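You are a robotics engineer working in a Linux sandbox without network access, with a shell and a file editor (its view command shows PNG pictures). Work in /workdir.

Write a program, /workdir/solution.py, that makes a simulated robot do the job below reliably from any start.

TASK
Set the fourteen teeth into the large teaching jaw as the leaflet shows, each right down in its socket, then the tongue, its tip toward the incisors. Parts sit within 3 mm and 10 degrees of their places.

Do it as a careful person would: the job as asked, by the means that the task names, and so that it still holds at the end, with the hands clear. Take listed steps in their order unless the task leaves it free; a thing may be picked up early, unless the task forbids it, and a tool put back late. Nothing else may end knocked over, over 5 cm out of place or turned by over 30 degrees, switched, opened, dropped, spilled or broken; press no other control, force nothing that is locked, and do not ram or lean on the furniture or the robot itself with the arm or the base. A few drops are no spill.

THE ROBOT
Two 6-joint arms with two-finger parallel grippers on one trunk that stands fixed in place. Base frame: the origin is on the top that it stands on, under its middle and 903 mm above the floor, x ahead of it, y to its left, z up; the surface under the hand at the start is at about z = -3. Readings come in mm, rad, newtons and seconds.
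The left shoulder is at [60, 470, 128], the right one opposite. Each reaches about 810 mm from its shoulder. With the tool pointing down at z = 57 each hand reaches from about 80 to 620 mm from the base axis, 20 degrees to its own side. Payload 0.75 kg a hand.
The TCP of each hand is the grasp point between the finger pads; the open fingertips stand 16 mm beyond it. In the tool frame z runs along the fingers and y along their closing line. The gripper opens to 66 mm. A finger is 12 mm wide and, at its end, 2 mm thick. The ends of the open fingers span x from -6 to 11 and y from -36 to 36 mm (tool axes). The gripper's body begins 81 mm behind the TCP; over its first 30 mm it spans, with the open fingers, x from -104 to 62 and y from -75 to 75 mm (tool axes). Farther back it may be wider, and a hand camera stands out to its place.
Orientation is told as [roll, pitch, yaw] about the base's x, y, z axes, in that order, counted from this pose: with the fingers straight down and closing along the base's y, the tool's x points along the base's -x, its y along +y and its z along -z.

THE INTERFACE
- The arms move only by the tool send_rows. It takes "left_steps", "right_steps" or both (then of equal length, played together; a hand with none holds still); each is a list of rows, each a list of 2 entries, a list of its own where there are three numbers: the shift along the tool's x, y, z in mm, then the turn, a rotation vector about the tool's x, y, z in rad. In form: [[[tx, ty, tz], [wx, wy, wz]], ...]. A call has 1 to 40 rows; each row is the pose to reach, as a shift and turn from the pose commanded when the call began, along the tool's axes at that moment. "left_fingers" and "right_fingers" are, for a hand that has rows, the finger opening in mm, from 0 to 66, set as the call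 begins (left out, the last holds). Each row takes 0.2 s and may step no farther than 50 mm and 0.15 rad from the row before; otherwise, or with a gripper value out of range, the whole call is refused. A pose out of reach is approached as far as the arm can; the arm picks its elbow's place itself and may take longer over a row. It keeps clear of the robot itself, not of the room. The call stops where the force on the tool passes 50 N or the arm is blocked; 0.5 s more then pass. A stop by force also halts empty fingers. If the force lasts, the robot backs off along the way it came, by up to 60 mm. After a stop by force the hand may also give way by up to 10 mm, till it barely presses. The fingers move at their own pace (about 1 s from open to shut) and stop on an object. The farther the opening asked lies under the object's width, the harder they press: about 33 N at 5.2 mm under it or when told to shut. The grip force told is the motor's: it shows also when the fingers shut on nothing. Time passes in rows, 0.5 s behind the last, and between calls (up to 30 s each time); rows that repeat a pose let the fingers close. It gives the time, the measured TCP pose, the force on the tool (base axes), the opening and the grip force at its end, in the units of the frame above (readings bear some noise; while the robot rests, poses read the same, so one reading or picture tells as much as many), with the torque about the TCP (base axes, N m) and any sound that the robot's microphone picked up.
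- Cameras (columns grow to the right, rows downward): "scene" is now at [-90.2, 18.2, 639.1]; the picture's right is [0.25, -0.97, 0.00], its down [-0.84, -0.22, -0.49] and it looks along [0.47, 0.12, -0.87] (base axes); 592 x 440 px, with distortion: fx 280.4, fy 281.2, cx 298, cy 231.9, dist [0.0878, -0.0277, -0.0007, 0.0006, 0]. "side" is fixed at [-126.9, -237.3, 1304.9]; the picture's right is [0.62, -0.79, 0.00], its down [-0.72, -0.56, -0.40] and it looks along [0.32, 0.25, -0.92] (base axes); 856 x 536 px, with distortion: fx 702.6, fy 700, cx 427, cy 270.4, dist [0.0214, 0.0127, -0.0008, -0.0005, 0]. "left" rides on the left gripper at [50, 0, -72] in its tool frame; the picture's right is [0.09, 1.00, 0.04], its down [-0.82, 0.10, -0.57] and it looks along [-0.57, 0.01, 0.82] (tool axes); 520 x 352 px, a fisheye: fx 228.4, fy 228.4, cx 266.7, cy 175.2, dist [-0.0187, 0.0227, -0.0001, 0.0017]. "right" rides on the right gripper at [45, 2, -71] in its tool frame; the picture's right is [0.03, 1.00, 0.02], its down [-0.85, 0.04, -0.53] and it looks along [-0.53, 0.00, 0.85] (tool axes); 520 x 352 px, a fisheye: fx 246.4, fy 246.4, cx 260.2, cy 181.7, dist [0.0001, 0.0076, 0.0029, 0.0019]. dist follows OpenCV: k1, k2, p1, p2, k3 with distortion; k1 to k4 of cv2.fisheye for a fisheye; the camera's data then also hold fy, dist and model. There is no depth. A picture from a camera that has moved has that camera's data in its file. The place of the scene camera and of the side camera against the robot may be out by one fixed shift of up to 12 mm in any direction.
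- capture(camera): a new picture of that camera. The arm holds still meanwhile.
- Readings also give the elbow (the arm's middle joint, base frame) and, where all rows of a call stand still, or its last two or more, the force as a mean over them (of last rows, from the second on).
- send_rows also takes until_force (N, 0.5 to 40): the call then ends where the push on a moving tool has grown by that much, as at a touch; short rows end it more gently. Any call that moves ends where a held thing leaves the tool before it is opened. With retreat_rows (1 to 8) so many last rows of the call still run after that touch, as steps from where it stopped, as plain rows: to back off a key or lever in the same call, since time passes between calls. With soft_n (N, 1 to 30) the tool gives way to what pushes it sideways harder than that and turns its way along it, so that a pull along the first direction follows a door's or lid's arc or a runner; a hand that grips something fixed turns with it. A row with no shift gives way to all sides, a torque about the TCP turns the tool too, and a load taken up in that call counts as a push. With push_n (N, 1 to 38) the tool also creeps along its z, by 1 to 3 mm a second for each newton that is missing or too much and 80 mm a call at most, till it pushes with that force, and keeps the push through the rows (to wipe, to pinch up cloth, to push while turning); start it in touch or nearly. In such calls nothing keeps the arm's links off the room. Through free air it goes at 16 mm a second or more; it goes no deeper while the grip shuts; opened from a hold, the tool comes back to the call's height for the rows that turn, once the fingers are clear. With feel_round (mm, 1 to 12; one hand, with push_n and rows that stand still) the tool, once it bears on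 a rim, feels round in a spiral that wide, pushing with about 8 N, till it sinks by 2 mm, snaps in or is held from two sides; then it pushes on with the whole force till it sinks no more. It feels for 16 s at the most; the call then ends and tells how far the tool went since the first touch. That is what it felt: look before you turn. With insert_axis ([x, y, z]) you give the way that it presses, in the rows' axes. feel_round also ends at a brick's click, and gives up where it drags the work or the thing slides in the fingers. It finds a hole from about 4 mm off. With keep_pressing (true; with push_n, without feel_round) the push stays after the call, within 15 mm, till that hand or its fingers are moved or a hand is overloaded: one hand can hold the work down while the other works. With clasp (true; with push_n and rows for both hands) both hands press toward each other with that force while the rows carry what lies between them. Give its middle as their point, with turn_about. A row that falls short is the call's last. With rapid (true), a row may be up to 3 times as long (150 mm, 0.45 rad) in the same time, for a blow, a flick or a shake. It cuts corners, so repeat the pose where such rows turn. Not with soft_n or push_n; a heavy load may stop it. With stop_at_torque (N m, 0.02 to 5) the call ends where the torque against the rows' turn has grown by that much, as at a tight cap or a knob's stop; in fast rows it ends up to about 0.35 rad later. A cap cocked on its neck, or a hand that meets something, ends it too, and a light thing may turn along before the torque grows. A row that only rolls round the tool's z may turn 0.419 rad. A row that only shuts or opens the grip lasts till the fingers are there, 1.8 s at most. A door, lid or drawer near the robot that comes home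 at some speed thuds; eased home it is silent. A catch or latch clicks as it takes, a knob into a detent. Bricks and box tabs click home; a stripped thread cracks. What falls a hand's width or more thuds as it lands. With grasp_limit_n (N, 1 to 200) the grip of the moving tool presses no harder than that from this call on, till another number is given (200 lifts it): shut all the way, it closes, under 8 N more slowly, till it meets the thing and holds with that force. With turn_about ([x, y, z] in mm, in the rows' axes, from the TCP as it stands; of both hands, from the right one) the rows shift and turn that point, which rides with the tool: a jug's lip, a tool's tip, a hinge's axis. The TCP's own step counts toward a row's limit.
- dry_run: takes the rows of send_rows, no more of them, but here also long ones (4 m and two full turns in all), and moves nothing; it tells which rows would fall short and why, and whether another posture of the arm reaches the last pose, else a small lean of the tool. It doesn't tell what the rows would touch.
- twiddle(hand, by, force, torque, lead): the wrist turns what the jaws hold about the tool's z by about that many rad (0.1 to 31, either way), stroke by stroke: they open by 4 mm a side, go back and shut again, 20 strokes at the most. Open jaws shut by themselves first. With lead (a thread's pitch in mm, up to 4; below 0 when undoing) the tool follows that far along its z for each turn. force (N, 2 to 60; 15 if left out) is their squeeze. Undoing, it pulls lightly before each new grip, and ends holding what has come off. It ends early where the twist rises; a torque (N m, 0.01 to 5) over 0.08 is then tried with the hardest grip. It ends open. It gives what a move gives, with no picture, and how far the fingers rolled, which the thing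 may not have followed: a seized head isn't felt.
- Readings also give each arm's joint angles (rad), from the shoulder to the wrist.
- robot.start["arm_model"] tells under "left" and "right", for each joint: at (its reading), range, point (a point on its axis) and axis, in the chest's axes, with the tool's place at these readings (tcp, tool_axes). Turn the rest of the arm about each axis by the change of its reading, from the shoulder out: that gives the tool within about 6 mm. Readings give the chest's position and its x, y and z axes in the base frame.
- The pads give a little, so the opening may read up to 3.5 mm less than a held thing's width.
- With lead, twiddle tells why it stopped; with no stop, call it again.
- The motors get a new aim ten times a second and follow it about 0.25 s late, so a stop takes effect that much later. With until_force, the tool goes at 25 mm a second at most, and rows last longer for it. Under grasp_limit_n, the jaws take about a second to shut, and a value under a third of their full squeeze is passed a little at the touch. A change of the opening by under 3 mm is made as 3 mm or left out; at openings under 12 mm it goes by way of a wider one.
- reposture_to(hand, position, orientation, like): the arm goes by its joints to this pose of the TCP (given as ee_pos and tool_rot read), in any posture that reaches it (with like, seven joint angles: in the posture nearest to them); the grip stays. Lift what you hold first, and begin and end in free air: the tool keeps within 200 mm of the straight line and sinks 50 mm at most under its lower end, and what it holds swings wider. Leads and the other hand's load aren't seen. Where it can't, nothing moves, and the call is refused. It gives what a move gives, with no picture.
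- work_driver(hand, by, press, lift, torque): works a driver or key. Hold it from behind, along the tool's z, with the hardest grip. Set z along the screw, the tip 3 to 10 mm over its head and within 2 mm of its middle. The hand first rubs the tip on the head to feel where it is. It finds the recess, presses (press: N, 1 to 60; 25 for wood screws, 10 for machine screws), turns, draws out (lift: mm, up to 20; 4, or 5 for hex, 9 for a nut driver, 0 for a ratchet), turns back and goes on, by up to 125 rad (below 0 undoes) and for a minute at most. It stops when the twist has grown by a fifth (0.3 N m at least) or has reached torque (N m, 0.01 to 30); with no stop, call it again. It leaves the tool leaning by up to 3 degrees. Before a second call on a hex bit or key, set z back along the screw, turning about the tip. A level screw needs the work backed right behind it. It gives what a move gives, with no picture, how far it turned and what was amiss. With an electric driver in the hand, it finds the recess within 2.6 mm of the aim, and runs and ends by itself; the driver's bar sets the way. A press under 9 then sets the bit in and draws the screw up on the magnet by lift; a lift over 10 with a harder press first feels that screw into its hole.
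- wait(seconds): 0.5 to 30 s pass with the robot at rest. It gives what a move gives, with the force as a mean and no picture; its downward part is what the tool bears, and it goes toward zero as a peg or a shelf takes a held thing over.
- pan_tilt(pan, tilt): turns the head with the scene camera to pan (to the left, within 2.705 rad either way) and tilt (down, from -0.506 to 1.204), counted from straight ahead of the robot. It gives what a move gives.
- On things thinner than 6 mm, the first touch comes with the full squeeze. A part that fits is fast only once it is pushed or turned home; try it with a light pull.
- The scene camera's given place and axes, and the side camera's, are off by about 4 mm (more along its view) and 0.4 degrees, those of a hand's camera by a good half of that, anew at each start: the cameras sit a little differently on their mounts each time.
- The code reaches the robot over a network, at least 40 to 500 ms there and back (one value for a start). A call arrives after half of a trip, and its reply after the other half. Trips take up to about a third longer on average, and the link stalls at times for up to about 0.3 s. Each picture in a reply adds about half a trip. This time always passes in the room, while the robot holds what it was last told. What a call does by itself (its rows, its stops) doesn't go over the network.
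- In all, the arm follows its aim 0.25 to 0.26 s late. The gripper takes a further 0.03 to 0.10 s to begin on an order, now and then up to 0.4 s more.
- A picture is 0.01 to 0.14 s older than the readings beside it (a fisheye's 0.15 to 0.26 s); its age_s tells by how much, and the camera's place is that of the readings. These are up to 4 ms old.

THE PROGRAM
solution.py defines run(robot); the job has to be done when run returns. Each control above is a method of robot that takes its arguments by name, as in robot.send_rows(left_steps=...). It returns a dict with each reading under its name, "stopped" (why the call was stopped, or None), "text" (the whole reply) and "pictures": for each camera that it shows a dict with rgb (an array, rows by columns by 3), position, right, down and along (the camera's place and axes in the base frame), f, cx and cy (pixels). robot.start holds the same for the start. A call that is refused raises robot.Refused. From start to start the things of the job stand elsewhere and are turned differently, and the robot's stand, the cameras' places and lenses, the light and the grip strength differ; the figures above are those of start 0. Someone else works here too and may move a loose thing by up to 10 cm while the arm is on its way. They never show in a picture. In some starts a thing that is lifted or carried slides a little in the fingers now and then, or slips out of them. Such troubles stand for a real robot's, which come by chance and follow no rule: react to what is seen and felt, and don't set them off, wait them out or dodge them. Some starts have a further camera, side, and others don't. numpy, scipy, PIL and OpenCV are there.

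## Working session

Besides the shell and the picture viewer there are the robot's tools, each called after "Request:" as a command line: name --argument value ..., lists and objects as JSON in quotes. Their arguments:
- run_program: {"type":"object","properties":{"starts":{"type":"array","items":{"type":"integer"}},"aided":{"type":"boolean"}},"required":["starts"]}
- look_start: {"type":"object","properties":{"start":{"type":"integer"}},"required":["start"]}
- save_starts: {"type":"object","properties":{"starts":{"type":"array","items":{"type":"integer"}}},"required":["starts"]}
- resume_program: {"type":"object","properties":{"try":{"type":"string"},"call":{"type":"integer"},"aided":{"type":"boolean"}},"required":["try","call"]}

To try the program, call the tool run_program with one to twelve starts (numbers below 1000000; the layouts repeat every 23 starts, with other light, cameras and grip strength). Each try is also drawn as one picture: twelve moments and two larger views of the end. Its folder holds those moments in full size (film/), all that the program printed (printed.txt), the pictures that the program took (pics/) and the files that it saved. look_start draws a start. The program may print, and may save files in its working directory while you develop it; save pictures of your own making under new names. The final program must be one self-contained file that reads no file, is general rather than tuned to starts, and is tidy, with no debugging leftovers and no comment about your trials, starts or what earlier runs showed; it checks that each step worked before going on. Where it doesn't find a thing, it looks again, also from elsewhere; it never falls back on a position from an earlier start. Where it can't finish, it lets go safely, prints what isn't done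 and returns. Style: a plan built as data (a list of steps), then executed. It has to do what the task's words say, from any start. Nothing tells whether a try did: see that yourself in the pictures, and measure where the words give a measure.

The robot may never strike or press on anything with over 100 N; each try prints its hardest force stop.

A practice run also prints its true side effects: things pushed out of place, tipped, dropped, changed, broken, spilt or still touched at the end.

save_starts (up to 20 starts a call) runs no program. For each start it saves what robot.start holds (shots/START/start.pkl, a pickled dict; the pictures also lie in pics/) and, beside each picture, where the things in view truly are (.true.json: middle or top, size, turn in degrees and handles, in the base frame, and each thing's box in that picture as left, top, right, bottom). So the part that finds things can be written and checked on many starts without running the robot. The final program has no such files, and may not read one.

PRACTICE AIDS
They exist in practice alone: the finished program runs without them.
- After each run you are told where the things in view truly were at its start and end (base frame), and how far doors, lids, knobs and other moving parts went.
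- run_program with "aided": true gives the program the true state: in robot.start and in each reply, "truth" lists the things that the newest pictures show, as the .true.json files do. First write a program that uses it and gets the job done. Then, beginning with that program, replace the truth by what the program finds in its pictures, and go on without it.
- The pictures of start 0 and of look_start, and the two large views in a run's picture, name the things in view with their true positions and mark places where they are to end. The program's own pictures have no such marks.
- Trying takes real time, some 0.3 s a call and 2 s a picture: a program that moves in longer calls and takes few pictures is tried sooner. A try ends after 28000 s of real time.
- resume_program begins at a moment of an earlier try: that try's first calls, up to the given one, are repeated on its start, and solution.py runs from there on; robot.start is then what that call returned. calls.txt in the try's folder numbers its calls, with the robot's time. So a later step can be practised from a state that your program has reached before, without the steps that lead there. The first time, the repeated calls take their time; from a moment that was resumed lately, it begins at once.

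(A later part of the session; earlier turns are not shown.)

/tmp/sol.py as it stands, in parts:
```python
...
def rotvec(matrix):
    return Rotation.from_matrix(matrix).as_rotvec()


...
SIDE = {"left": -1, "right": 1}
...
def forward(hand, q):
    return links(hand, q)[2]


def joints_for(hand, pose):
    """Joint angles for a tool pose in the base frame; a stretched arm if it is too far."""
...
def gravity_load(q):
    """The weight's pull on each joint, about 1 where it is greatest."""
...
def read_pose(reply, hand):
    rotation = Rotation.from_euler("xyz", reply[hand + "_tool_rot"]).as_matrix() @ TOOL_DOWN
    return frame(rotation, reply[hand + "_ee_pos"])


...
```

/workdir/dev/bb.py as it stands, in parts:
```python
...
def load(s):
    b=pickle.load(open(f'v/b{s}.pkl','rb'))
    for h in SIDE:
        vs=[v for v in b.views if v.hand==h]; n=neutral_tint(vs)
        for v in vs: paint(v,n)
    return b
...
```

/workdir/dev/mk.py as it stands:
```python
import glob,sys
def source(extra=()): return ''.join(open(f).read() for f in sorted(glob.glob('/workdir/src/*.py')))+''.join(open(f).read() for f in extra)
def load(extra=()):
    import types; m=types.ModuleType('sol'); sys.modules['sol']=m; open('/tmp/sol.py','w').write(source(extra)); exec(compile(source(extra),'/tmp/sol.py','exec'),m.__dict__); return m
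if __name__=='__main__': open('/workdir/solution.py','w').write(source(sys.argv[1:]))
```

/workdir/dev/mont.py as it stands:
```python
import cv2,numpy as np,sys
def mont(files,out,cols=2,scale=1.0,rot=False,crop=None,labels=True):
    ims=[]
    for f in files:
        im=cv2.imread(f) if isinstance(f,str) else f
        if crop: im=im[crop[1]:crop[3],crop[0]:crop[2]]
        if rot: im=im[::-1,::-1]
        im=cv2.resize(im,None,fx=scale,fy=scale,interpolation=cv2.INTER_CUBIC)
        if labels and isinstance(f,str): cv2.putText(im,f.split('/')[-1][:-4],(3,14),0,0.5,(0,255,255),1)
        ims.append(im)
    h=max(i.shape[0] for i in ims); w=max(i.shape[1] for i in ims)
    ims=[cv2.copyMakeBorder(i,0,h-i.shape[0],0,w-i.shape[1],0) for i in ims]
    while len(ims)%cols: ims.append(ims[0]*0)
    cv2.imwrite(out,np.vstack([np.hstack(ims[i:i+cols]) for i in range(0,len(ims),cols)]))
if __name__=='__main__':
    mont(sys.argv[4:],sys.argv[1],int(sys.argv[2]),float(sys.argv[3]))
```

```bash
cd /workdir && cat src/j_job.py; cat dev/t29.py dev/t30.py dev/brief.py dev/rp.py dev/ed.py
```

```text
# ------------------------------------------------------------------------------ the job

GRIP_FORCE = 25.0
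PAD_GIVE = 1.3  # by which the opening reads less than a held part's width


class Job(Bench):
    """The steps of the plan."""

    def __init__(self, robot):
        super().__init__(robot)
        self.random = np.random.default_rng(0)
        self.setbacks = 0  # moves that have failed in a row

    def easiest(self, planners):
        """The easiest of the planners' moves, if any; after setbacks, others get a chance too."""
        moves = [planner.best_move(self.random.uniform(0, min(self.setbacks, 4), len(planner.grips)))
                 for planner in planners]
        return min((move for move in moves if np.isfinite(move.cost)), key=lambda move: move.cost, default=None)

    def advance(self, parts, goals):
        """A move that brings one of the parts nearer to one of the goals."""
        planners = [Planner(self, part, crown_grips(part)) for part in parts]
        for planner in planners:
            planner.aim_at(goals)
        for relays, good_enough in ((holder_places, 7), (table_places, 22)):
            move = self.easiest(planners)
            if move and move.cost < good_enough:
                return move
            for planner in planners:
                planner.allow(relays(planner.part))
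        return self.easiest(planners)

    def clear_away(self, parts):
        """A move that lays one of the parts on the bare table, unless it lies there already."""
        planners = []
        for part in parts:
            laid = np.linalg.norm(SPOTS - carry(part.pose, 30 * UP)[:2], axis=1).min() < 12 and part.pose[2, 2] > 0
            if not laid:
                planners.append(Planner(self, part, rough_grips(part)))
                planners[-1].narrow(80)
                planners[-1].aim_at(table_places(part))
        return self.easiest(planners)

    def next_move(self, kind):
        """A move that brings a part of this kind on, or else frees it or its seat."""
        goals, loose = seat_places(self.open_seats([kind]), self.kit), self.loose_parts()
        wanted = [part for part in loose if part.kind == kind]
        if not (wanted and goals):
            return None
        mouths = np.array([goal.pose[:3, 3] + UP * goal.depth for goal in goals])
        middles = np.array([part.middle for part in wanted])
        return (self.advance(wanted, goals)
                or self.clear_away([part for part in loose if part.distance(mouths).min() < 35])
                or self.clear_away(wanted)
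                or self.clear_away([part for part in loose if part.distance(middles).min() < 50]))

    def take(self, arm, part, grip):
        """Grasps and lifts a part; False if it isn't where it was, or the fingers didn't get it."""
        scale, obstacles = self.calibration.scale, self.obstacles(without=part)

        def goal(back=0.0):
            tool = part.pose @ grip.tool
            return shifted(tool, way_out(tool) * back)

        opening = max(np.minimum(grip.width * scale + 2 * grip.gap + np.array([6, 3, 0]), OPEN),
                      key=lambda opening: min(obstacles.clearance(carry(goal(4), finger_points(opening) / scale)), 3))
        if not (self.travel(arm, self.above(arm, goal(38), opening), opening)
                and self.confirm(part, [self.look(arm)])):
            return False
        arm.glide(goal(30))
        arm.settle(goal(30), 1.5)
        if not (arm.glide(goal(), 7) and self.confirm(part, [self.look(arm)]) and arm.settle(goal(), 1.1) < 3):
            arm.back_out()
            return False
        arm.set_fingers(0, grasp_limit_n=GRIP_FORCE)
        note("closed", arm.miss(goal()), arm.opening, grip.width * scale)
        if abs(arm.opening + PAD_GIVE - grip.width * scale) < 2.5 + 0.1 * grip.width:
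            in_hand = inverse(arm.tool) @ part.pose
            arm.load, arm.in_hand = part, shifted(in_hand, -Y_AXIS * carry(in_hand @ grip.tool, PAD))
        else:
            arm.set_fingers(opening)
        arm.back_out()
        return arm.still_holds()

    def inspect(self, arm):
        """Measures how the held part sits in the fingers, with both hands' cameras; False if it can't be made out."""
        part, others, side = arm.load, self.besides(arm.load), SIDE[arm.hand]
        spot = max((np.array([side * x, -180, 75]) for x in (50, 110, -10, 170)), key=lambda spot: min(
            [60] + [other.distance(spot * [1, 1, 0] + [[0, 0, 0], [side * 130, 0, 0]]).min() for other in others]))
        axes = tool_axes(-np.pi / 2, 0)
        helper, q = self.vantage([other for other in self.arms.values() if other is not arm],
                                 spot - 15 * UP, 90 + 90 * side, 25, 230)
        if not (helper and self.travel(arm, self.calibration.joints(arm.hand, frame(axes, spot - axes @ PAD)))
                and self.fly(helper, q, OPEN)):
            return False
        sights = [(view, free_of(view, others)) for view in (self.look(arm), self.look(helper))]
        for swings, slides in (([0], [0]), (range(-90, 91, 15), (-4, 0, 4))):
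            guesses = []
            for swing, x, z in product(swings, slides, slides):
                in_hand = frame(rot(Y_AXIS * np.radians(swing)), PAD + (x, 0, z)) @ frame(origin=-PAD) @ arm.in_hand
                guesses.append(Part(part.kind, arm.tool @ in_hand))
                guesses[-1].match = fit(guesses[-1], sights, play_in(in_hand, (2, 0.5, 2), (2, 8, 2)),
                                        (8, 5, 3, 2, 2))[0] - abs(swing) / 1000
            best = max(guesses, key=lambda guess: guess.match)
            note("inspect", best.match, frame(origin=-PAD) @ inverse(arm.tool) @ best.pose @ inverse(arm.in_hand) @ frame(origin=PAD))
            if best.match > 0.65:
                break
        if best.match > 0.45:
            arm.in_hand = inverse(arm.tool) @ best.pose
        return best.match > 0.45

    def sits_still(self, arm):
        """Whether the hand's camera shows the held part where it is thought to be in the fingers."""
        view = self.look(arm)
        seen = Part(arm.load.kind, arm.tool @ arm.in_hand)
        before = seen.points()
        share, count = fit(seen, [(view, free_of(view, self.besides(arm.load)))],
                           play_in(arm.in_hand, (0.5, 0.3, 1), 1), (7, 5, 3, 2, 2))
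        note("track", share, count, np.linalg.norm(seen.points() - before, axis=1).max())
        if count < 15:
            return True
        if share < max(0.45, arm.load.match - 0.22) or np.linalg.norm(seen.points() - before, axis=1).max() > 2.2:
            return False
        arm.in_hand, arm.load.match = inverse(arm.tool) @ seen.pose, share
        return True

    def reconsider(self, arm, grip, place):
        """The place for the held part: the planned one, unless the grip no longer suits it."""
        part = arm.load
        held = Grip(arm.hand, inverse(arm.in_hand), grip.width, square=grip.square)
        planner = Planner(self, part, crown_grips(part), held)
        planner.aim_at([place])
        if not self.easiest([planner]):
            planner.aim_at(seat_places(self.open_seats([part.kind]), self.kit))
            planner.allow(holder_places(part))
        if not self.easiest([planner]):
            planner = Planner(self, part, [], held)
            planner.aim_at(table_places(Part(part.kind, frame(TOOL_DOWN) @ arm.in_hand)))
        move = self.easiest([planner])
        if move and move.place is not place: note("replanned", move.place.sort)
        return move.place if move else place

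    def lower(self, arm, place):
        """Brings the held part down into a place; False as soon as anything isn't as expected."""
        def goal(height):
            return arm.tool_for(place.pose, height)

        def height():
            return (arm.tool @ arm.in_hand)[2, 3] - place.pose[2, 3]

        if not self.travel(arm, self.above(arm, goal(place.depth + 32), arm.opening)):
            return False
        self.look(arm)
        arm.load.match = 0.0
        if not self.kit.jaw_known:
            return False
        if place.sort == "table":
            return arm.glide(goal(4), 8) and arm.glide(goal(0), 4, in_air=False)
        if not (arm.glide(goal(place.depth + 6), 8) and self.sits_still(arm)
                and arm.settle(goal(place.depth + 3), 1.0, arm.in_hand[:3, 3]) < 2.5 and arm.still_holds()):
            return False
        if not (arm.glide(goal(place.depth - 7), 4, in_air=False) and note("entered", inverse(place.pose) @ arm.tool @ arm.in_hand, place.depth) is None and height() < place.depth - 3
                and self.sits_still(arm)):
            return False
        for push in (0, 2.5, 5):
            if not arm.glide(goal(-push), 5, in_air=False):
                return False
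        note("pressed", inverse(place.pose) @ arm.tool @ arm.in_hand, arm.reply[arm.hand + "_contact_force"][2])
        return height() < (2.5 if place.sort == "seat" else 7)

    def deliver(self, arm, move, unsure):
        """Puts the held part down, trying anew after a hitch; gives the place where it is then."""
        grip, place = move.grip, move.place
        for attempt in range(6):
            if not self.kit.jaw_known:
                motion = self.find_jaw([arm])
                place = replace(place, pose=motion @ place.pose) if place.sort == "seat" else place
            if place.depth and (unsure or attempt):
                made_out = attempt < 3 and self.inspect(arm)
                if not arm.still_holds():
                    break
                place = self.reconsider(arm, replace(grip, square=made_out), place)
            if self.lower(arm, place):
                return place
            note("hitch")
            if not arm.still_holds():
                break
            arm.back_out(35)
        return None

    def let_go(self, arm):
        arm.set_fingers(arm.opening + PAD_GIVE + 5)
        arm.load = None
        arm.back_out()

    def make(self, move):
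        """Makes a move and looks at its outcome; if it fails, finds out where the parts are now."""
        part, arm = move.part, self.arms[move.grip.hand]
        note("==", move.part, arm.hand, "xy"[int(abs(move.grip.tool[1, 1]) > .7)] if move.grip.square else "rough", "tilt", np.degrees(np.arctan2(-move.grip.tool[2, 0], -move.grip.tool[2, 2])), "to", move.place.sort, move.place.pose, move.cost)
        unsure = part.pose[2, 2] < 0.99 or move.place.sort == "holder" or ALWAYS
        place = self.take(arm, part, move.grip) and self.deliver(arm, move, unsure)
        self.let_go(arm) if arm.load else arm.back_out()
        if place:
            part.pose = place.pose
            views = [self.look(arm)]
            azimuth = np.degrees(np.arctan2(*(views[0].eye - part.middle)[1::-1]))
            views += self.look_at([arm], part.middle, [azimuth + 70 * SIDE[arm.hand] * np.sign(arm.q[5])], 52, 170)
            if self.confirm(part, views, 2, 4):
                note("left", inverse(place.pose @ frame(origin=MIDDLES[part.kind])) @ part.pose @ frame(origin=MIDDLES[part.kind]))
                return True
        note("FAILED")
        self.parts.remove(part)
        self.search(arm, part.middle if place else arm.tool[:3, 3])
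        return False

    def set_parts(self, *kinds):
        """Fills the seats of these kinds, one kind after the other."""
        for kind in kinds:
            for _ in range(8 + 4 * len(self.open_seats([kind]))):
                if not self.kit.jaw_known:
                    self.find_jaw(self.arms.values())
                move = self.next_move(kind)
                if not move:
                    break
                self.setbacks = 0 if self.make(move) else self.setbacks + 1
        return not self.open_seats(kinds)

    def make_sure(self, *kinds):
        """Looks the jaw over, and sets anew whatever of these kinds doesn't sit right."""
        for _ in range(3):
            self.findable = len(SEATS)
            self.complete_stock(self.tour(ROUND_THE_JAW, origin=shifted(self.kit.jaw, 65 * UP)))
            if not self.open_seats(kinds):
                break
            self.set_parts(*kinds)
        return not self.open_seats(kinds)

    def stand_back(self):
        for arm in self.arms.values():
            self.fly(arm, Arm.PARKED)


PLAN = [("find the mat with the jaw", Job.find_kit, ()),
        ("find the teeth and the tongue", Job.survey, ()),
        ("set the molars", Job.set_parts, ("molar",)),
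        ("set the premolars", Job.set_parts, ("premolar",)),
        ("set the canines", Job.set_parts, ("canine",)),
        ("set the incisors", Job.set_parts, ("incisor",)),
        ("make sure of the teeth", Job.make_sure, TEETH),
        ("set the tongue", Job.set_parts, ("tongue",)),
        ("make sure of all parts", Job.make_sure, (*TEETH, "tongue"))]


def run(robot):
    job = Job(robot)
    for name, step, arguments in PLAN:
        if not step(job, *arguments):
            print("Could not", name)
    job.stand_back()
"""replay and keep all arm moves"""
import sys,pickle; sys.path.insert(0,'dev')
import mk; from fake import Replay
import numpy as np
d=sys.argv[1]
S=mk.load(['dev/log.py']); r=S.note.robot=Replay(d); S.note.f=open('/dev/null','w')
recs=[]; cur={}
osend=S.Arm.send; ofollow=S.Arm.follow
def send(self,aims,fingers=None,**o):
    q0=self.q; a0=S.joints_for(self.hand,self.aim); w0=self.opening; ok=osend(self,aims,fingers,**o)
    recs.append(dict(k=r.k,hand=self.hand,q0=q0,q1=self.q,a0=a0,aims=np.array([S.joints_for(self.hand,a) for a in aims]),dw=self.opening-w0,sense=self.sense.copy(),ll=self.learned_lag.copy(),F=self.reply[self.hand+'_contact_force'],ok=ok,**cur)); cur.clear(); return ok
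def follow(self,path,fingers=None,in_air=True,**o):
    cur.update(goal=np.array(path[-1]),air=in_air); return ofollow(self,path,fingers,in_air,**o)
S.Arm.send=send; S.Arm.follow=follow
try: S.main(r)
except StopIteration as e: print(e)
pickle.dump(recs,open(d+'/moves.pkl','wb')); print(len(recs),r.k)
from hh import *
np.set_printoptions(precision=0,formatter={'float':lambda x:'%4.0f'%x})
M=pickle.load(open(sys.argv[1]+'/moves.pkl','rb'))
for m in M:
    if int(sys.argv[2])<=m['k']<=int(sys.argv[3]) and 'goal' in m:
        h=m['hand']; e=forward(h,m['q1'])[:3,3]-forward(h,m['goal'])[:3,3]
        print(m['k'],len(m['aims']),'want',1000*(m['goal']-m['q0']),'got',1000*(m['q1']-m['q0']),'q-aim',1000*(m['q1']-m['aims'][-1]),'err %.1f %.1f %.1f'%tuple(e),'Fz %.0f'%m['F'][2])
"""brief.py run_dir [all]: one line for each move"""
import sys,re
num=lambda l:[float(x) for x in re.findall(r'-?[\d.]+',l.split('[')[1])]
for d in [a for a in sys.argv[1:] if a!='all']:
    L=open(d+'/notes.txt').read().splitlines(); blocks=[[]]
    for l in L:
        if ' == ' in l: blocks.append([])
        blocks[-1].append(l)
    print('#####',d,len(blocks)-1,'moves'); old=set()
    for b in blocks:
        out=[]; odd=False; over=b is blocks[0]
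        for l in b:
            w=l.split(); k=w[1]
            if k=='==': out.append(re.sub(r'\[(-?\d+)\.\d (-?\d+)\.\d .*?\]',r'\1,\2',l).replace('.00','').replace(' tilt ','').replace(' == ',' ').replace(' to ',' >'))
            elif k=='stock':
                P=re.findall(r'\w+\(.*?\)',l); key=lambda p:(p[:3],[float(x) for x in p[4:].split()[:3]])
                near=lambda p,S:any(key(p)[0]==key(q)[0] and max(abs(a-b) for a,b in zip(key(p)[1],key(q)[1]))<3 for q in S)
                seated=lambda p:(66<key(p)[1][2]<76 or p[:3]=='ton' and 43<key(p)[1][2]<49) and int(p.split()[3][1:])<5
                new=[p for p in P if (old and not near(p,old) and not seated(p)) or (not old and (int(p.split()[3][1:])>4 or float(p.split()[4][1:-1])<.66))]; old=set(P)
                if new or w[3]!='15' or any('FAILED' in o for o in out): out.append(f'\n     {w[0]} stock v{w[2]} n{w[3]} '+' '.join(new)); odd=True
            elif k=='confirm':
                if not over: out.append(f'c{w[4][1:]}/{w[5]}'+(f'~{w[6]}' if float(w[6])>1.5 else '')); odd|=float(w[4])<.55 or (float(w[6])>2 and '>table' not in out[0])
                elif (float(w[4])<=.5 or float(w[6])>2.5) and int(w[5])>=20: out.append(f'weak:{w[2][:3]}{w[4]}/{w[5]}~{w[6]}'); odd=True
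            elif k=='inspect':
                v=num(l); big=max(map(abs,v[:3]))>2 or max(map(abs,v[3:]))>3
                out.append(f'I{w[2][1:]}'+('['+l.split('[')[1] if big or 'all' in sys.argv else '')); odd|=big or float(w[2])<.6
            elif k=='track': out.append(f't{w[2][1:]}'+(f'~{w[4]}' if float(w[4])>1.2 else '')); odd|=float(w[2])<.5 or float(w[4])>1.8
            elif k=='closed': e=float(w[3])+1.3-float(w[4]); out.append(f'w{e:.1f}/{w[2]}'); odd|=abs(e)>1.5 or float(w[2])>3
            elif k=='entered':
                v=num(l); e=(v[0],v[1],v[2]-v[6]+7)
                if max(map(abs,e))>3 or 'all' in sys.argv: out.append('e[%.1f %.1f %.1f]'%e); odd=True
            elif k=='pressed': last=l.split('pressed ')[1]
            elif k=='left':
                over=True; v=num(l); big=max(map(abs,v[:3]))>1.5 or max(map(abs,v[3:]))>5
                if big and '>table' not in out[0]: out.append('p'+last+' L['+l.split('[')[1]); odd=True
            else: out.append(l); odd=True; over|=k=='FAILED'
        if odd or 'all' in sys.argv: print(' '.join(out))
"""replay a run's log with the current sources: rp.py run_dir [main.py]"""
import sys,traceback; sys.path.insert(0,'dev')
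import mk; from fake import Replay
def replay(d,extra=()):
    S=mk.load(['dev/log.py',*extra]); r=S.note.robot=Replay(d)
    try: S.main(r)
    except StopIteration as e: print(e)
    return S,r
if __name__=='__main__': replay(sys.argv[1],sys.argv[2:])
def sub(f,a,b,n=1):
    s=open(f).read(); assert a in s,(f,a); open(f,'w').write(s.replace(a,b) if n==0 else s.replace(a,b,n))
def between(f,a,b,new):
    s=open(f).read(); i=s.index(a); j=s.index(b,i) if b else len(s); open(f,'w').write(s[:i]+new+s[j:])
```

```bash
cd /workdir && export OMP_NUM_THREADS=1 && cat dev/hh.py && cd dev && python3 t30.py ../runs/016_start16 60 130
```

```text
import sys,pickle,time; sys.path.insert(0,'dev')
import mk; S=mk.load(['dev/log.py']); from sol import *
from mont import mont
HT=dict(incisor=57,canine=68,premolar=58,molar=52.5,tongue=45)
def recs(d):
    R=pickle.load(open(d+'/recs.pkl','rb'))
    for x in R:
        if x['neutral'] is not None and x['held']: paint(x['view'],x['neutral'])
    return R
def zoom(v,centre,size=(130,130),z=4,dots=()):
    o=np.round(centre).astype(int)-np.array(size)//2
    im=cv2.warpAffine(v.rgb[...,::-1],np.array([[z,0,-z*o[0]],[0,z,-z*o[1]]],float),(size[0]*z,size[1]*z),flags=cv2.INTER_CUBIC)
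    for u,c in dots:
        for q in u: cv2.circle(im,tuple(np.round((q-o)*z*16).astype(int)),16,c,-1,cv2.LINE_AA,4)
    return im
def centre(p): return carry(p.pose,UP*HT[p.kind]/2)
def true_frame(R):
    """similarity from the true base frame to the kit frame, from the standing teeth"""
    x=R[-1]; val=x['values']; K=inverse(frame(rot(UP*val[3]),val[:3])); T=K/val[4]; T[3,3]=1
    pairs={}
    for x in R[16:]:
        for t in x['truth'] or []:
            k=t['name'].split()[-1]
            if k in TEETH and t['tilt']<3:
                for p in x['parts']:
                    if p.kind==k and np.linalg.norm(centre(p)-carry(T,t['centre']))<9 and p.pose[2,2]>.99: pairs[tuple(t['centre'])]=centre(p)
    A=np.array(list(pairs)); B=np.array(list(pairs.values())); ok=np.ones(len(A),bool)
    for _ in range(3):
        a,b=A[ok]-A[ok].mean(0),B[ok]-B[ok].mean(0); th=np.arctan2((a[:,0]*b[:,1]-a[:,1]*b[:,0]).sum(),(a[:,:2]*b[:,:2]).sum()); sc=np.sqrt((b[:,:2]**2).sum()/(a[:,:2]**2).sum()); Q=rot(UP*th)*sc; T=frame(Q,B[ok].mean(0)-Q@A[ok].mean(0))
        e=np.linalg.norm(carry(T,A)-B,axis=1); ok=e<1.8
    print('frame',len(A),ok.sum(),'rms %.2f'%np.sqrt((e[ok]**2).mean()),'scale %.4f %.4f'%(1/sc,val[4]),'offset',carry(inverse(T),[0,0,0])-val[:3])
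    return TTraceback (most recent call last):
  File "/workdir/dev/t30.py", line 1, in <module>
    from hh import *
  File "/workdir/dev/hh.py", line 2, in <module>
    import mk; S=mk.load(['dev/log.py']); from sol import *
                 ~~~~~~~^^^^^^^^^^^^^^^^
  File "/workdir/dev/mk.py", line 4, in load
    import types; m=types.ModuleType('sol'); sys.modules['sol']=m; open('/tmp/sol.py','w').write(source(extra)); exec(compile(source(extra),'/tmp/sol.py','exec'),m.__dict__); return m
                                                                                                 ~~~~~~^^^^^^^
  File "/workdir/dev/mk.py", line 2, in source
    def source(extra=()): return ''.join(open(f).read() for f in sorted(glob.glob('/workdir/src/*.py')))+''.join(open(f).read() for f in extra)
                                                                                                         ~~~~~~~^^^^^^^^^^^^^^^^^^^^^^^^^^^^^^^
  File "/workdir/dev/mk.py", line 2, in <genexpr>
    def source(extra=()): return ''.join(open(f).read() for f in sorted(glob.glob('/workdir/src/*.py')))+''.join(open(f).read() for f in extra)
                                                                                                                 ~~~~^^^
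FileNotFoundError: [Errno 2] No such file or directory: 'dev/log.py'
```

```bash
cd /workdir && export OMP_NUM_THREADS=1 && python3 dev/t30.py runs/016_start16 60 150
```

```text
60 2 want [   3   -7   20   -6  -23    9] got [   7   -5   24   -7  -27    8] q-aim [  -2   30    3    1   -0   -7] err -1.3 0.7 -1.8 Fz -1
61 2 want [  -4   -1   -4    1    4    1] got [  -2   -0  -10    0    5    4] q-aim [   6   30   12    1    0   -3] err 0.7 1.4 1.4 Fz -4
62 2 want [  -2   -1    6    1   -1   -3] got [  -2    0    3    0    5   -1] q-aim [   5   30   -3    1    6    8] err -0.1 -0.4 0.2 Fz 0
63 4 want [   0    8   24    0  -37   -1] got [   0    7   28   -1  -37   -1] q-aim [   5    6    3   -0    2    7] err -0.5 -0.9 -0.6 Fz 3
65 6 want [   3   26   41   -5  -71    8] got [   2   28   37   -3  -65    7] q-aim [  -5   10   -5    4    8   -8] err -0.1 0.2 0.2 Fz 5
66 2 want [   0    1    9   -2  -13    2] got [   0   -2    4   -1   -6    2] q-aim [  -5    4   -6    3    9   -7] err 0.0 0.3 2.7 Fz 11
67 3 want [   0    6    9   -1  -15    0] got [  -1   -0    0    1   -2   -1] q-aim [  -6    1  -10    4   15   -8] err 0.2 0.5 5.1 Fz 14
70 6 want [  -1  -43  -78    1  121   -4] got [   0  -44  -75    1  122   -7] q-aim [   1   28   19    0    1    4] err -1.0 -0.4 -0.4 Fz -3
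72 14 want [ -54 -322  342   79 -334 -1186] got [ -56 -325  348   77 -339 -1176] q-aim [   3   21    6   -5    1   16] err 0.3 -1.3 -0.5 Fz 0
74 18 want [-664 -486  -63  -66  736  205] got [-661 -484  -69  -69  738  208] q-aim [   8   14   10   -1    2   -4] err 0.5 0.2 1.8 Fz -2
75 28 want [ 798 1027 -492 -321 -500  989] got [ 795 1031 -495 -319 -494  987] q-aim [  -8    9   17    6    3   -6] err 0.8 1.3 -0.7 Fz -0
77 2 want [   4    2   32  -11  -42   20] got [   1    4   25   -5  -35   16] q-aim [  -8    9   -4   11    7   -9] err 0.5 0.4 0.4 Fz 2
78 6 want [   3   33   54  -22  -86   35] got [   6   30   54  -27  -79   35] q-aim [  -3    4   -1    2    9   -6] err -0.8 0.2 1.9 Fz 2
80 2 want [  -9    5   -6   22   -4   -5] got [ -13    5   -9   27   -3  -12] q-aim [   2    7   16    2    6    2] err 1.1 0.5 0.3 Fz 0
81 2 want [   4   -1    3   -4   -1    6] got [   4   -0    6   -8   -5   12] q-aim [  -4    7    2    2    1   -1] err -0.0 -0.0 -0.8 Fz 2
84 6 want [  -0  -46  -65   19  106  -39] got [  -2  -44  -61   23  104  -48] q-aim [  -2   30   23    4   -2   -3] err -0.7 0.8 -2.4 Fz -4
85 17 want [ 475  109 -204  294  286  349] got [ 480  106 -208  296  284  350] q-aim [  -0    3   16    1   -3   -3] err -2.4 -1.9 2.8 Fz 1
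86 26 want [ 901  122  627  899 -1136 -1289] got [ 902  119  627  904 -1138 -1299] q-aim [  -4    4    1   -2    1    0] err 0.1 0.6 1.7 Fz 3
89 26 want [-905 -120 -620 -901 1136 1296] got [-902 -120 -621 -897 1138 1297] q-aim [   8   13   14    5    4   -4] err -0.6 1.4 0.2 Fz -4
90 12 want [-249  130 -374 -337  178  -10] got [-248  139 -391 -338  183  -13] q-aim [   5   14    1    4    4   -0] err 0.8 -2.0 0.4 Fz -1
92 5 want [  -1  -13  117    1  -94   34] got [  -3  -10  122    0 -100   35] q-aim [   3   35    6    4   -2   -3] err 1.0 0.3 -3.0 Fz 1
94 4 want [   3    2   30   -5  -29   17] got [   1    5   27   -5  -29   19] q-aim [  -5   12   -0    4    1   -1] err 1.1 0.0 -0.7 Fz 2
96 6 want [   4   10   60   -9  -62   26] got [   4    6   66  -10  -67   28] q-aim [  -3    4    8    3   -4   -1] err -0.1 0.0 0.6 Fz 5
97 2 want [  -0    6   -0    1   -2    0] got [   2   -3    6   -5   -6    2] q-aim [  -1    0    9   -1   -3   -2] err -0.1 -0.1 3.2 Fz 10
98 3 want [  -2   10   -0    5   -2    1] got [   1   -1    2   -2   -3    1] q-aim [   7   -3    5   -5    0   -3] err 0.0 -0.3 5.7 Fz 10
101 6 want [  -0  -17 -106    6  115  -43] got [  -1  -17  -92    1  107  -35] q-aim [   0   33   28   -3   -8   10] err 0.6 1.4 -3.7 Fz -3
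103 17 want [-120 -340  449  340 -391 -1372] got [-117 -335  449  338 -395 -1364] q-aim [   7   34    3   -4    1   13] err -0.1 -1.1 -2.2 Fz 2
105 25 want [ -40  205 -137 -127  582 2639] got [ -41  208 -145 -128  591 2636] q-aim [   4   11   10    2    3   -7] err 0.5 0.2 1.4 Fz -1
107 3 want [   4   24   -2   -7   -4   -3] got [   1   23   -4   -8   -1   -6] q-aim [  -6    9   13    2    2    4] err 0.9 1.1 1.0 Fz -1
108 2 want [   3    1    2    1   -4    3] got [   1    4   -0   -1    2   -1] q-aim [  -7   12   -0    0    5   -9] err 0.6 1.3 -0.4 Fz 1
109 2 want [   2   -3    2    2   -6    4] got [   5   -1    3    1  -10    7] q-aim [  -2   33    2   -2   -2   -3] err -0.7 -1.0 -1.4 Fz -0
110 2 want [  -3   -2   -1    0    4   -3] got [  -1   -1    0    3    5   -3] q-aim [   6   33    3    1   -3    6] err -1.4 -0.3 -0.8 Fz -1
111 2 want [  -2   -1   -2   -3   -1    0] got [  -0    0   -0   -1    3   -0] q-aim [   7   33   15    4    1    6] err -1.6 0.2 -0.5 Fz -3
112 2 want [  -2   -1   -1   -2   -4    1] got [  -1   -1   -4   -3   -8   -1] q-aim [   7   32   12    2   -4    5] err 0.6 -1.3 0.6 Fz -1
113 2 want [  -1    0    3    1    4    2] got [  -3   -2    1    1    4    5] q-aim [   4   30   -0    2   -3   -2] err 1.1 0.4 1.3 Fz -1
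114 2 want [   2    2    2    0   -0   -3] got [   2   -0    4   -2   -2   -6] q-aim [  -5    7    4    0   -5    4] err 0.4 0.6 0.4 Fz 2
115 6 want [   1   33   49    3  -79   15] got [   2   34   48    6  -81   14] q-aim [  -3    9    1    1   -3   -5] err -0.7 -1.1 -0.5 Fz 1
117 2 want [  -1   -3    4   -3   -0   -6] got [   0    1   -1   -3    1   -9] q-aim [  -3   35   -3    2   -1    2] err -0.1 -1.2 -0.4 Fz -1
118 2 want [  -2   -3    5   -0   -1    3] got [  -5   -5    9   -1   -5    2] q-aim [   3   32    4    1   -5   -6] err 1.1 1.3 -0.4 Fz -1
119 2 want [   3    2   -4    1    4    1] got [   4    0   -1   -0    1    3] q-aim [  -4    7   18    1   -6   -4] err -0.3 0.3 -0.2 Fz -0
122 6 want [  -0  -39  -72   -1  109  -17] got [  -1  -41  -62   -0  107  -11] q-aim [   0   31   25    2   -6   11] err -1.0 1.5 -1.3 Fz -4
123 18 want [ 393    4  -35  157 -296 -1303] got [ 397    6  -43  159 -293 -1305] q-aim [  -0   10   12    1    3    5] err -2.1 -1.8 1.4 Fz -1
124 26 want [ 902  123  622  892 -1137 -1287] got [ 908  119  625  892 -1144 -1285] q-aim [   1    2    5   -5   -5    8] err -1.0 0.0 0.4 Fz 2
127 26 want [-910 -119 -624 -896 1141 1284] got [-907 -126 -620 -899 1136 1285] q-aim [   9    6   19   -0   -3   -3] err -0.7 0.1 0.2 Fz -2
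128 14 want [-306  175 -462 -340  186 -222] got [-307  171 -453 -341  181 -221] q-aim [   4    4   26    3   -6    7] err 0.5 0.9 -0.1 Fz -2
130 5 want [   1   -9  106   -1  -92   35] got [  -1   -5   99   -0  -88   32] q-aim [   3   41   -5    5    5   -8] err 1.1 0.1 -0.2 Fz 1
132 2 want [   5   18  -28   -8   29   -8] got [   2   22  -31   -4   31   -7] q-aim [  -6   10   18    8    0    8] err 0.7 0.7 -1.3 Fz -2
133 2 want [   3   -3    3   -4   -2   -1] got [   2   -4    8   -4   -6   -5] q-aim [  -4   38    5    5   -1    3] err 0.2 0.4 -1.2 Fz 1
134 2 want [   1    1   -5    0    4    4] got [  -0    1   -3    1    2    7] q-aim [  -5   38   22    6   -3   -4] err 0.2 0.3 -0.8 Fz -3
135 4 want [   1   -1   33   -2  -31    9] got [   1   -5   43   -1  -33   15] q-aim [  -3   34   12    5   -1    0] err -0.9 1.0 -0.9 Fz 1
137 6 want [   3   18   44  -13  -52   19] got [   2   22   32  -13  -41   19] q-aim [  -4   12  -10    5   12   -4] err 0.4 0.2 1.1 Fz 2
138 2 want [   0   -3   18    0  -18    2] got [   1   -3   11   -4  -12    0] q-aim [  -3   38   -5    1    6   -7] err 0.6 -0.2 2.3 Fz -1
139 2 want [  -1    1   13    4  -12    4] got [   0    0    0    0    0    0] q-aim [  -3   37  -12   -3   13   -9] err 0.5 -0.2 4.9 Fz 1
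142 6 want [   2   14 -162    4  139  -51] got [   2   18 -175    7  151  -57] q-aim [  -4   12    8    4   10    0] err -0.7 -0.1 1.5 Fz -2
144 17 want [-138 -395  585  379 -461 -1223] got [-137 -394  582  375 -458 -1216] q-aim [   6   35   -1   -4    8   11] err 0.3 0.0 0.5 Fz 2
146 20 want [ 211 -608 1014  -69 -218  346] got [ 214 -617 1021  -71 -222  345] q-aim [  -1   10    6   -0   -1   -6] err -1.0 0.9 0.7 Fz 0
148 2 want [ -10   16   21   10  -45   -3] got [ -12    6   26   10  -47   -5] q-aim [   3    0    7   -2    0    5] err 0.3 1.3 1.2 Fz 2
149 2 want [   2   10   -5    1    2    2] got [   1    4    0    7   -0    1] q-aim [  -4    0   21    5    0   -7] err -1.0 1.0 0.0 Fz 0
150 6 want [   3   73   47  -12 -118   11] got [   5   75   43  -10 -117   14] q-aim [  -1    6   -2    3    3   -3] err -0.2 -1.5 0.7 Fz 2
```

```bash
cd /workdir && export OMP_NUM_THREADS=1 && cat > dev/t31.py <<'E'
import sys; sys.path.insert(0,'dev')
from hh import *
np.set_printoptions(precision=1,suppress=True)
for d in ('runs/016_start16','runs/016_start0'):
  M=pickle.load(open(d+'/moves.pkl','rb'))
  for hand in SIDE:
    R=[m for m in M if m['hand']==hand and m.get('air') and m['ok'] and abs(m['dw'])<1]
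    for j in range(6):
        r=[]
        for m in R:
            A=np.vstack([m['a0'],m['aims']])[:,j]
            if abs(m['q1'][j]-m['q0'][j])>0.008 and np.sign(m['q1'][j]-m['q0'][j])==m['sense'][j]:
                g=gravity_load(m['q1'])[j]; r.append((m['q1'][j],m['sense'][j],g,1000*(m['q1'][j]-A[-1]),A[-1]))
        r=np.array(r); q,s,g,y,a=r.T
        X=np.c_[np.ones(len(q)),s,g,s*abs(g)]; c=np.linalg.lstsq(X,y,rcond=1e-6)[0]; e=y-X@c
        best=[]
        for n in np.arange(2,400,0.5):
            X2=np.c_[X,np.sin(n*q),np.cos(n*q)]; c2=np.linalg.lstsq(X2,y,rcond=1e-6)[0]; best.append((np.std(y-X2@c2),n,np.hypot(*c2[-2:])))
        best.sort(); print(d[-7:],hand,j,len(q),c,'rms %.1f'%e.std(),'periodic %.1f n=%.1f amp %.1f'%best[0])
E
python3 dev/t31.py
```

```text
start16 left 0 64 [ 0.8 -3.5  0.   0. ] rms 2.7 periodic 2.0 n=224.0 amp 3.1
start16 left 1 94 [-11.2   2.   37.2 -17.3] rms 4.2 periodic 3.9 n=139.0 amp 2.4
start16 left 2 110 [ 32.4 -28.2 -24.   20.4] rms 7.0 periodic 6.4 n=251.5 amp 4.1
start16 left 3 74 [-0.9 -1.9 22.5  3.5] rms 3.4 periodic 2.8 n=95.0 amp 3.2
start16 left 4 112 [ 1.4 -2.2  7.3  3.2] rms 4.8 periodic 4.5 n=230.0 amp 2.7
start16 left 5 93 [ 1.7 -5.4  0.   0. ] rms 4.6 periodic 4.0 n=206.5 amp 3.4
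start16 right 0 68 [ 0.8 -4.9  0.   0. ] rms 3.0 periodic 2.4 n=201.5 amp 3.0
start16 right 1 120 [ -8.    2.8  36.3 -18.8] rms 3.1 periodic 2.9 n=301.5 amp 1.6
start16 right 2 133 [ 4.4 -6.8  3.7 -0.4] rms 4.7 periodic 4.3 n=365.5 amp 2.6
start16 right 3 90 [-0.5 -1.5 10.1 -0.8] rms 3.8 periodic 3.4 n=77.0 amp 2.9
start16 right 4 131 [ 0.8 -1.1  7.4 -0.1] rms 4.0 periodic 3.8 n=399.5 amp 1.6
start16 right 5 113 [ 1.2 -4.9  0.   0. ] rms 4.6 periodic 4.0 n=180.0 amp 3.4
_start0 left 0 54 [-1.6 -4.6  0.   0. ] rms 3.7 periodic 2.6 n=272.0 amp 4.2
_start0 left 1 94 [ -6.7   4.1  30.9 -20.1] rms 2.9 periodic 2.7 n=333.0 amp 1.7
_start0 left 2 96 [  6.9 -17.    4.7  11.1] rms 5.1 periodic 4.7 n=122.5 amp 2.9
_start0 left 3 68 [ 0.1 -0.7  9.8 -3.8] rms 3.1 periodic 2.6 n=351.0 amp 2.5
_start0 left 4 100 [-0.8 -0.2  8.7 -8. ] rms 4.0 periodic 3.6 n=51.5 amp 2.6
_start0 left 5 90 [-1.1 -5.8  0.   0. ] rms 4.4 periodic 3.7 n=177.5 amp 3.5
_start0 right 0 57 [-0.7 -3.9  0.   0. ] rms 3.3 periodic 2.5 n=310.0 amp 3.3
_start0 right 1 98 [-10.1   0.3  37.2 -15. ] rms 3.4 periodic 3.1 n=167.5 amp 2.2
_start0 right 2 116 [ 5.7 -8.5  4.8  0.6] rms 5.6 periodic 5.1 n=250.0 amp 3.7
_start0 right 3 76 [ 1.  -1.7 10.6 -1.7] rms 3.0 periodic 2.5 n=361.0 amp 2.4
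_start0 right 4 115 [ 0.2 -1.9  7.3 -2. ] rms 4.5 periodic 4.1 n=297.0 amp 2.7
_start0 right 5 103 [-0.4 -6.   0.   0. ] rms 4.2 periodic 3.8 n=265.5 amp 2.8
```

```bash
cd /workdir && export OMP_NUM_THREADS=1 && cat > dev/t32.py <<'E'
import sys; sys.path.insert(0,'dev')
from hh import *
np.set_printoptions(precision=2,suppress=True)
for d in ('runs/016_start16','runs/016_start0'):
  M=pickle.load(open(d+'/moves.pkl','rb'))
  for hand in SIDE:
    R=[m for m in M if m['hand']==hand and m.get('air') and m['ok'] and abs(m['dw'])<1]
    E=np.full((len(R),6),np.nan)
    for j in range(6):
        r=[];I=[]
        for i,m in enumerate(R):
            A=np.vstack([m['a0'],m['aims']])[:,j]
            if abs(m['q1'][j]-m['q0'][j])>0.004 and np.sign(m['q1'][j]-m['q0'][j])==m['sense'][j]:
                g=gravity_load(m['q1'])[j]; r.append((m['q1'][j],m['sense'][j],g,1000*(m['q1'][j]-A[-1]),A[-1])); I.append(i)
        r=np.array(r); q,s,g,y,a=r.T
        X=np.c_[np.ones(len(q)),s,g,s*abs(g)]; c=np.linalg.lstsq(X,y,rcond=1e-6)[0]; E[I,j]=y-X@c
    import numpy.ma as ma
    print(d,hand); print(ma.corrcoef(ma.masked_invalid(E).T).data)
    ok=~np.isnan(E).any(1); T=[]
    for e,m in zip(E[ok],[m for m,o in zip(R,ok) if o]):
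        a,b=forward(hand,m['q1']),forward(hand,m['q1']+e/1000); T.append(np.r_[b[:3,3]-a[:3,3],1000*rotvec(b[:3,:3]@a[:3,:3].T)])
    print(ok.sum(),'cart rms',np.std(T,0))
    print('autocorr',[round(float(ma.corrcoef(ma.masked_invalid(E[1:,j]),ma.masked_invalid(E[:-1,j]))[0,1]),2) for j in range(6)])
E
python3 dev/t32.py; cat dev/x4.py | head -40; cat runs/014_start15/printed.txt | head -60
```

```text
runs/016_start16 left
[[ 1.   -0.01  0.03 -0.32 -0.12  0.5 ]
 [-0.01  1.   -0.78  0.11  0.65 -0.07]
 [ 0.03 -0.78  1.   -0.09 -0.85  0.08]
 [-0.32  0.11 -0.09  1.    0.03 -0.67]
 [-0.12  0.65 -0.85  0.03  1.   -0.01]
 [ 0.5  -0.07  0.08 -0.67 -0.01  1.  ]]
62 cart rms [0.74 0.92 1.22 3.48 2.74 2.91]
autocorr [-0.03, 0.16, 0.04, -0.15, 0.1, -0.16]
runs/016_start16 right
[[ 1.    0.13 -0.16 -0.48 -0.03  0.74]
 [ 0.13  1.   -0.69 -0.    0.41 -0.  ]
 [-0.16 -0.69  1.    0.2  -0.77 -0.13]
 [-0.48 -0.    0.2   1.   -0.17 -0.83]
 [-0.03  0.41 -0.77 -0.17  1.    0.03]
 [ 0.74 -0.   -0.13 -0.83  0.03  1.  ]]
64 cart rms [0.7  0.77 0.72 2.73 2.21 2.86]
autocorr [-0.11, -0.01, 0.07, -0.23, 0.18, -0.14]
runs/016_start0 left
[[ 1.    0.05 -0.03 -0.59  0.13  0.71]
 [ 0.05  1.   -0.66  0.08  0.47 -0.23]
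 [-0.03 -0.66  1.    0.1  -0.75  0.11]
 [-0.59  0.08  0.1   1.   -0.09 -0.65]
 [ 0.13  0.47 -0.75 -0.09  1.    0.03]
 [ 0.71 -0.23  0.11 -0.65  0.03  1.  ]]
52 cart rms [0.79 0.77 1.07 3.04 2.66 2.59]
autocorr [-0.03, 0.07, 0.0, 0.08, -0.01, -0.07]
runs/016_start0 right
[[ 1.    0.02 -0.12 -0.53  0.12  0.68]
 [ 0.02  1.   -0.57  0.02  0.54  0.02]
 [-0.12 -0.57  1.    0.02 -0.79 -0.09]
 [-0.53  0.02  0.02  1.   -0.07 -0.62]
 [ 0.12  0.54 -0.79 -0.07  1.    0.01]
 [ 0.68  0.02 -0.09 -0.62  0.01  1.  ]]
57 cart rms [0.87 0.79 0.98 2.55 2.4  2.8 ]
autocorr [0.08, 0.06, 0.14, 0.0, 0.18, 0.16]

VALUES=[363.7870676745012, -96.79343541691405, 0.23747988660536448, -1.5896802702070336, 0.970645905133951, -0.0007933773408405559, -0.0013561585475734802, 0.0013301612054927026, -0.014874588129623794, 0.02211707832407143, 0.06035198154382029, 0.0, 0.0057974063971577275, 0.0002805062510451877, 5.017349566550857e-05, -0.0033062373257721845, 0.0, 0.34524203440400353, -0.09585686491680863, -0.3134756668826323, -0.5242213566368242, -0.6583070640824209, -0.04885300902022887, 0.009226779423619878, 0.012264833542196747, -0.004497089078764137, -0.008992817850789193, 0.007795238473547268, 0.09613900088603725, 0.0, -0.000986100421583678, -0.005711707863991924, -0.0016360187000855001, -0.00499260841783486, 0.0, -0.0160489039877938, -0.363024949308301, -0.38691093421203776, -1.0228989820259786, 0.08414930604955889, 0.13594551936586333]
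def main(robot):
    b=Job(robot); c=b.calibration=Calibration(np.eye(4),{h:(np.eye(4),np.zeros((6,6))) for h in SIDE}); c.values=np.array(VALUES)
    for a in b.arms.values(): a.calibration=c
    b.parts=[Part(s.kind,s.pose) for s in SEATS]; b.leaflet=Leaflet(0,160,0,222); b.map_room(); arm=b.arms['right']
    def at(p): A=tool_axes(-np.pi/2,0); return frame(A,p-A@FINGERTIP)
    b.travel('right',c.joints('right',at(np.array([170,-100,90]))),0)
    Z=[[0,0,0],[0,0,0]]; U=[[0,0,-10],[0,0,0]]
    def series(name,f,n=10):
        P=np.array([f()['right_ee_pos'] for _ in range(n)]); print(name,P.mean(0),'std',P.std(0),'step',np.linalg.norm(np.diff(P,axis=0),axis=1))
    E=[[1e-12,0,1e-12],[0,1e-15,0]]; import itertools; W=itertools.cycle((30,15)); W2=itertools.cycle((30,0))
    series('tiny',lambda:robot.send_rows(right_steps=[E]*4),6)
    series('fingers',lambda:robot.send_rows(right_steps=[Z]*4,right_fingers=next(W)),8)
    series('fingers tiny',lambda:robot.send_rows(right_steps=[E]*4,right_fingers=next(W)),8)
    series('fingers limit',lambda:robot.send_rows(right_steps=[Z]*4,right_fingers=next(W2),grasp_limit_n=20),8)
    for d in (0.05,0.5,2,5,10,30):
        def ud(**kw):
            robot.send_rows(right_steps=[[[0,0,-d],[0,0,0]]]*2,**kw); return robot.send_rows(right_steps=[[[0,0,d],[0,0,0]]]*2,**kw)
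        series('two calls %s'%d,ud,8)
        if d==10: series('  soft',lambda:ud(soft_n=3),8); series('  uf',lambda:ud(until_force=30),8)
    def rp():
        robot.send_rows(right_steps=[U,U]); aim=arm.aim
        return robot.reposture_to(hand='right',position=aim[:3,3].tolist(),orientation=Rotation.from_matrix(aim[:3,:3]@TOOL_DOWN).as_euler('xyz').tolist(),like=arm.reply['right_joint angles'])
    arm.reply=rp(); 
    def truth(k,p):
        T=[t for t in robot.capture(camera='right')['truth'] if t['name'].endswith(k)]
        t=min(T,key=lambda t:np.linalg.norm(c.to_kit(frame(origin=t['centre']))[:2,3]-p[:2])); return t['centre'],t.get('foot_top_z')
    for s in (SEATS[2],SEATS[4],SEATS[8],SEATS[12],SEATS[14]):
        top=carry(s.pose,UP*VERTICES[s.kind][:,2].max())
        b.travel('right',c.joints('right',at(top+25*UP)),2); b.arms['right'].glide(at(top+5*UP)); arm.settle(at(top+5*UP),.8,10); out=[truth(s.kind,top)]
        for d in (1,):
            arm.glide(at(top-d*UP),5,in_air=False); out.append((carry(arm.tool,FINGERTIP)-top).round(1).tolist()+[arm.reply['right_contact_force'][2]])
        for n in (20,36):
            arm.reply=robot.send_rows(right_steps=[Z]*12,push_n=n); out.append((carry(arm.tool,FINGERTIP)-top).round(1).tolist()+[arm.reply['right_contact_force'][2]])
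        arm.reply=robot.send_rows(right_steps=[[[0,0,-20],[0,0,0]],[[0,0,-40],[0,0,0]],[[0,0,-55],[0,0,0]]]); out.append((carry(arm.tool,FINGERTIP)-top).round(1).tolist()); arm.aim_known=False; arm.anchor()
        arm.glide(at(top+25*UP)); print(s.kind,*out,truth(s.kind,top))
tiny [ 266.9 -261.4  103.8] std [0. 0. 0.] step [0. 0. 0. 0. 0.]
fingers [ 265.9 -261.1  102.5] std [0.5 0.1 0.4] step [0.7 0.9 0.5 0.  0.  0.  0. ]
fingers tiny [ 265.6 -261.1  102.2] std [0. 0. 0.] step [0. 0. 0. 0. 0. 0. 0.]
fingers limit [ 265.6 -261.1  102.2] std [0. 0. 0.] step [0. 0. 0. 0. 0. 0. 0.]
two calls 0.05 [ 265.6 -261.2  102.2] std [0. 0. 0.] step [0.  0.1 0.  0.  0.  0.  0. ]
two calls 0.5 [ 265.6 -261.2  102.2] std [0. 0. 0.] step [0.  0.  0.1 0.  0.  0.1 0. ]
two calls 2 [ 265.6 -261.2  102.2] std [0.  0.1 0. ] step [0.  0.  0.  0.  0.  0.2 0.1]
two calls 5 [ 265.6 -261.3  102.2] std [0.1 0.1 0.1] step [0.2 0.2 0.3 0.2 0.2 0.1 0.3]
two calls 10 [ 266.  -260.7  104.1] std [0.3 0.2 0.2] step [0.7 0.2 0.4 0.2 0.6 0.5 0.3]
  soft [ 266.1 -260.7  104.3] std [0.2 0.2 0.2] step [0.6 0.6 0.6 0.1 0.9 0.4 0.4]
  uf [ 265.9 -260.8  104.4] std [0.2 0.2 0.4] step [0.3 0.4 0.3 0.8 0.5 0.9 0.5]
two calls 30 [ 265.6 -261.2  104.2] std [0.4 0.4 0.4] step [0.8 0.6 1.8 1.1 0.8 0.5 0.4]
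molar ([381.0, -172.0, 52.0], [27.0, 78.0]) [0.5, -0.4, 0.0, 3.9] [-0.5, -0.1, 0.1, 21.4] [-1.6, 0.3, -0.1, 36.7] [3.8, -3.7, 15.4] ([382.0, -171.0, 52.0], [27.0, 78.0])
premolar ([356.0, -163.0, 51.0], [23.0, 80.0]) [-0.4, 1.3, -0.6, 3.7] [-1.1, 1.5, -0.7, 20.8] [-2.1, 2.0, -0.8, 37.6] [4.4, -2.5, 15.0] ([356.0, -163.0, 51.0], [23.0, 80.0])
canine ([321.0, -138.0, 52.0], [20.0, 85.0]) [-0.1, -0.2, 0.1, 5.0] [-2.5, 0.7, -0.9, 20.9] [-5.5, 2.2, 0.1, 38.3] [4.1, -2.5, 14.6] ([322.0, -137.0, 52.0], [20.0, 85.0])
incisor ([307.0, -105.0, 54.0], [26.0, 81.0]) [-0.6, 0.2, 0.7, 3.9] [-1.9, 0.4, 0.4, 21.4] [-4.7, 0.8, 0.4, 38.0] [3.1, -3.2, 14.0] ([307.0, -103.0, 54.0], [26.0, 81.0])
tongue ([403.0, -98.0, 39.0], [17.0, 60.0]) [0.7, -0.9, -2.1, 2.4] [-1.4, -0.6, -2.5, 21.1] [-2.6, -0.3, -2.6, 37.8] [3.3, -3.1, 9.8] ([404.0, -97.0, 39.0], [17.0, 60.0])
real 267 cpu 2
```

```bash
cd /workdir && export OMP_NUM_THREADS=1 && cat dev/fake.py && cat > dev/t33.py <<'E'
import sys; sys.path.insert(0,'dev')
from hh import *
np.set_printoptions(precision=2,suppress=True)
f=open('runs/016_start16/log.pkl','rb'); L=[]
try:
    while True:
        n,kw,r=pickle.load(f)
        if isinstance(r,dict): L.append((n,kw,{k:v for k,v in r.items() if k not in('pictures','truth')}))
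except EOFError: pass
print(L[65][2]['text']); print(L[65][1])
for hand in SIDE:
    E=[]
    for n,kw,r in L:
        if hand+'_steps' in kw:
            j=np.array(r[hand+'_joint angles']); E.append(1000*(joints_for(hand,read_pose(r,hand))-j[[0,1,3,4,5,6]]))
    print(hand,np.mean(E,0),np.std(E,0))
E
python3 dev/t33.py
```

```text
"""A kinematic stand-in, to check code paths without the simulator."""
import numpy as np, pickle
class Replay:
    class Refused(Exception): pass
        s.L=[]
        with open(path+'/log.pkl','rb') as f:
            while True:
                try: s.L.append(pickle.load(f))
                except EOFError: break
        s.start=s.L[0][2]; s.k=0; s.strict=True
    def __getattr__(s,name):
        def call(**kw):
            s.k+=1
            if s.k>=len(s.L): raise StopIteration('end of log')
            n,k,r=s.L[s.k]
            if n!=name or set(k)!=set(kw): raise StopIteration(f'diverged at {s.k}: log {n} {list(k)} now {name} {list(kw)}')
            if isinstance(r,str): raise s.Refused(r)
            s.last=r
            return r
        return call
time_s: 200.9
left_ee_pos: [279.2, 448.4, 299.0]
left_tool_rot: [0.0, -0.195, -0.098]
left_contact_force: [1.7, -0.4, 0.6]
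left_wrist_torque: [-0.01, -0.04, -0.07]
left_width: 65.9
left_grip_force: 0.1
left_joint angles: [0.099, -0.555, 0.0, 1.854, 0.0, 1.648, 0.002]
left_elbow: [-46.9, 480.9, 413.9]
right_ee_pos: [361.3, -150.5, 87.7]
right_tool_rot: [0.044, -0.044, -0.153]
right_contact_force: [1.6, 1.5, 5.2]
right_wrist_torque: [-0.03, 0.13, 0.07]
right_width: 28.5
right_grip_force: 22.2
right_joint angles: [0.82, 0.307, 0.0, 1.635, -0.012, 1.138, 0.976]
right_elbow: [161.0, -362.0, 396.0]
right joints allow a turn about the tool's z of: [2.094, -4.014]
chest position: [0.0, -0.2, 128.0]
chest axes: [[1.0, 0.0, 0.0001], [0.0, 1.0, 0.0], [-0.0001, 0.0, 1.0]]
head pan, tilt: [0.002, 1.002]
{'right_steps': [[[0.5627788668517155, -1.086103031121823, 5.087859280464741], [0.002736209578464652, -0.0009946726234549797, 0.013483440170111596]], [[0.6991501922476573, -1.1292502085107543, 9.615474753673723], [0.002616065649298448, -0.002111902564534023, 0.014056133037629924]], [[4.401549026300188, 1.322211603895724, 14.103877626507767], [0.002004682693074457, -0.0027051735202088447, 0.0047395257315047635]], [[4.5404017460173804, 1.2788515500687936, 18.631295010960542], [0.0018826840033678099, -0.0038204529642460344, 0.005309056715791507]], [[4.6795160098677115, 1.2349873554572355, 23.158619387398602], [0.0017623516584033886, -0.0049350863295005406, 0.005876838583640124]], [[4.6795160098677115, 1.2349873554572355, 23.158619387398602], [0.0017623516584033886, -0.0049350863295005406, 0.005876838583640124]]]}
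left [ 0.17 -0.3   0.35 -0.16 -0.47  0.88] [0.82 1.   1.48 1.26 1.35 1.32]
right [-0.01 -0.15  0.17 -0.08 -0.42  0.79] [0.77 0.82 1.01 1.25 1.27 1.37]
```

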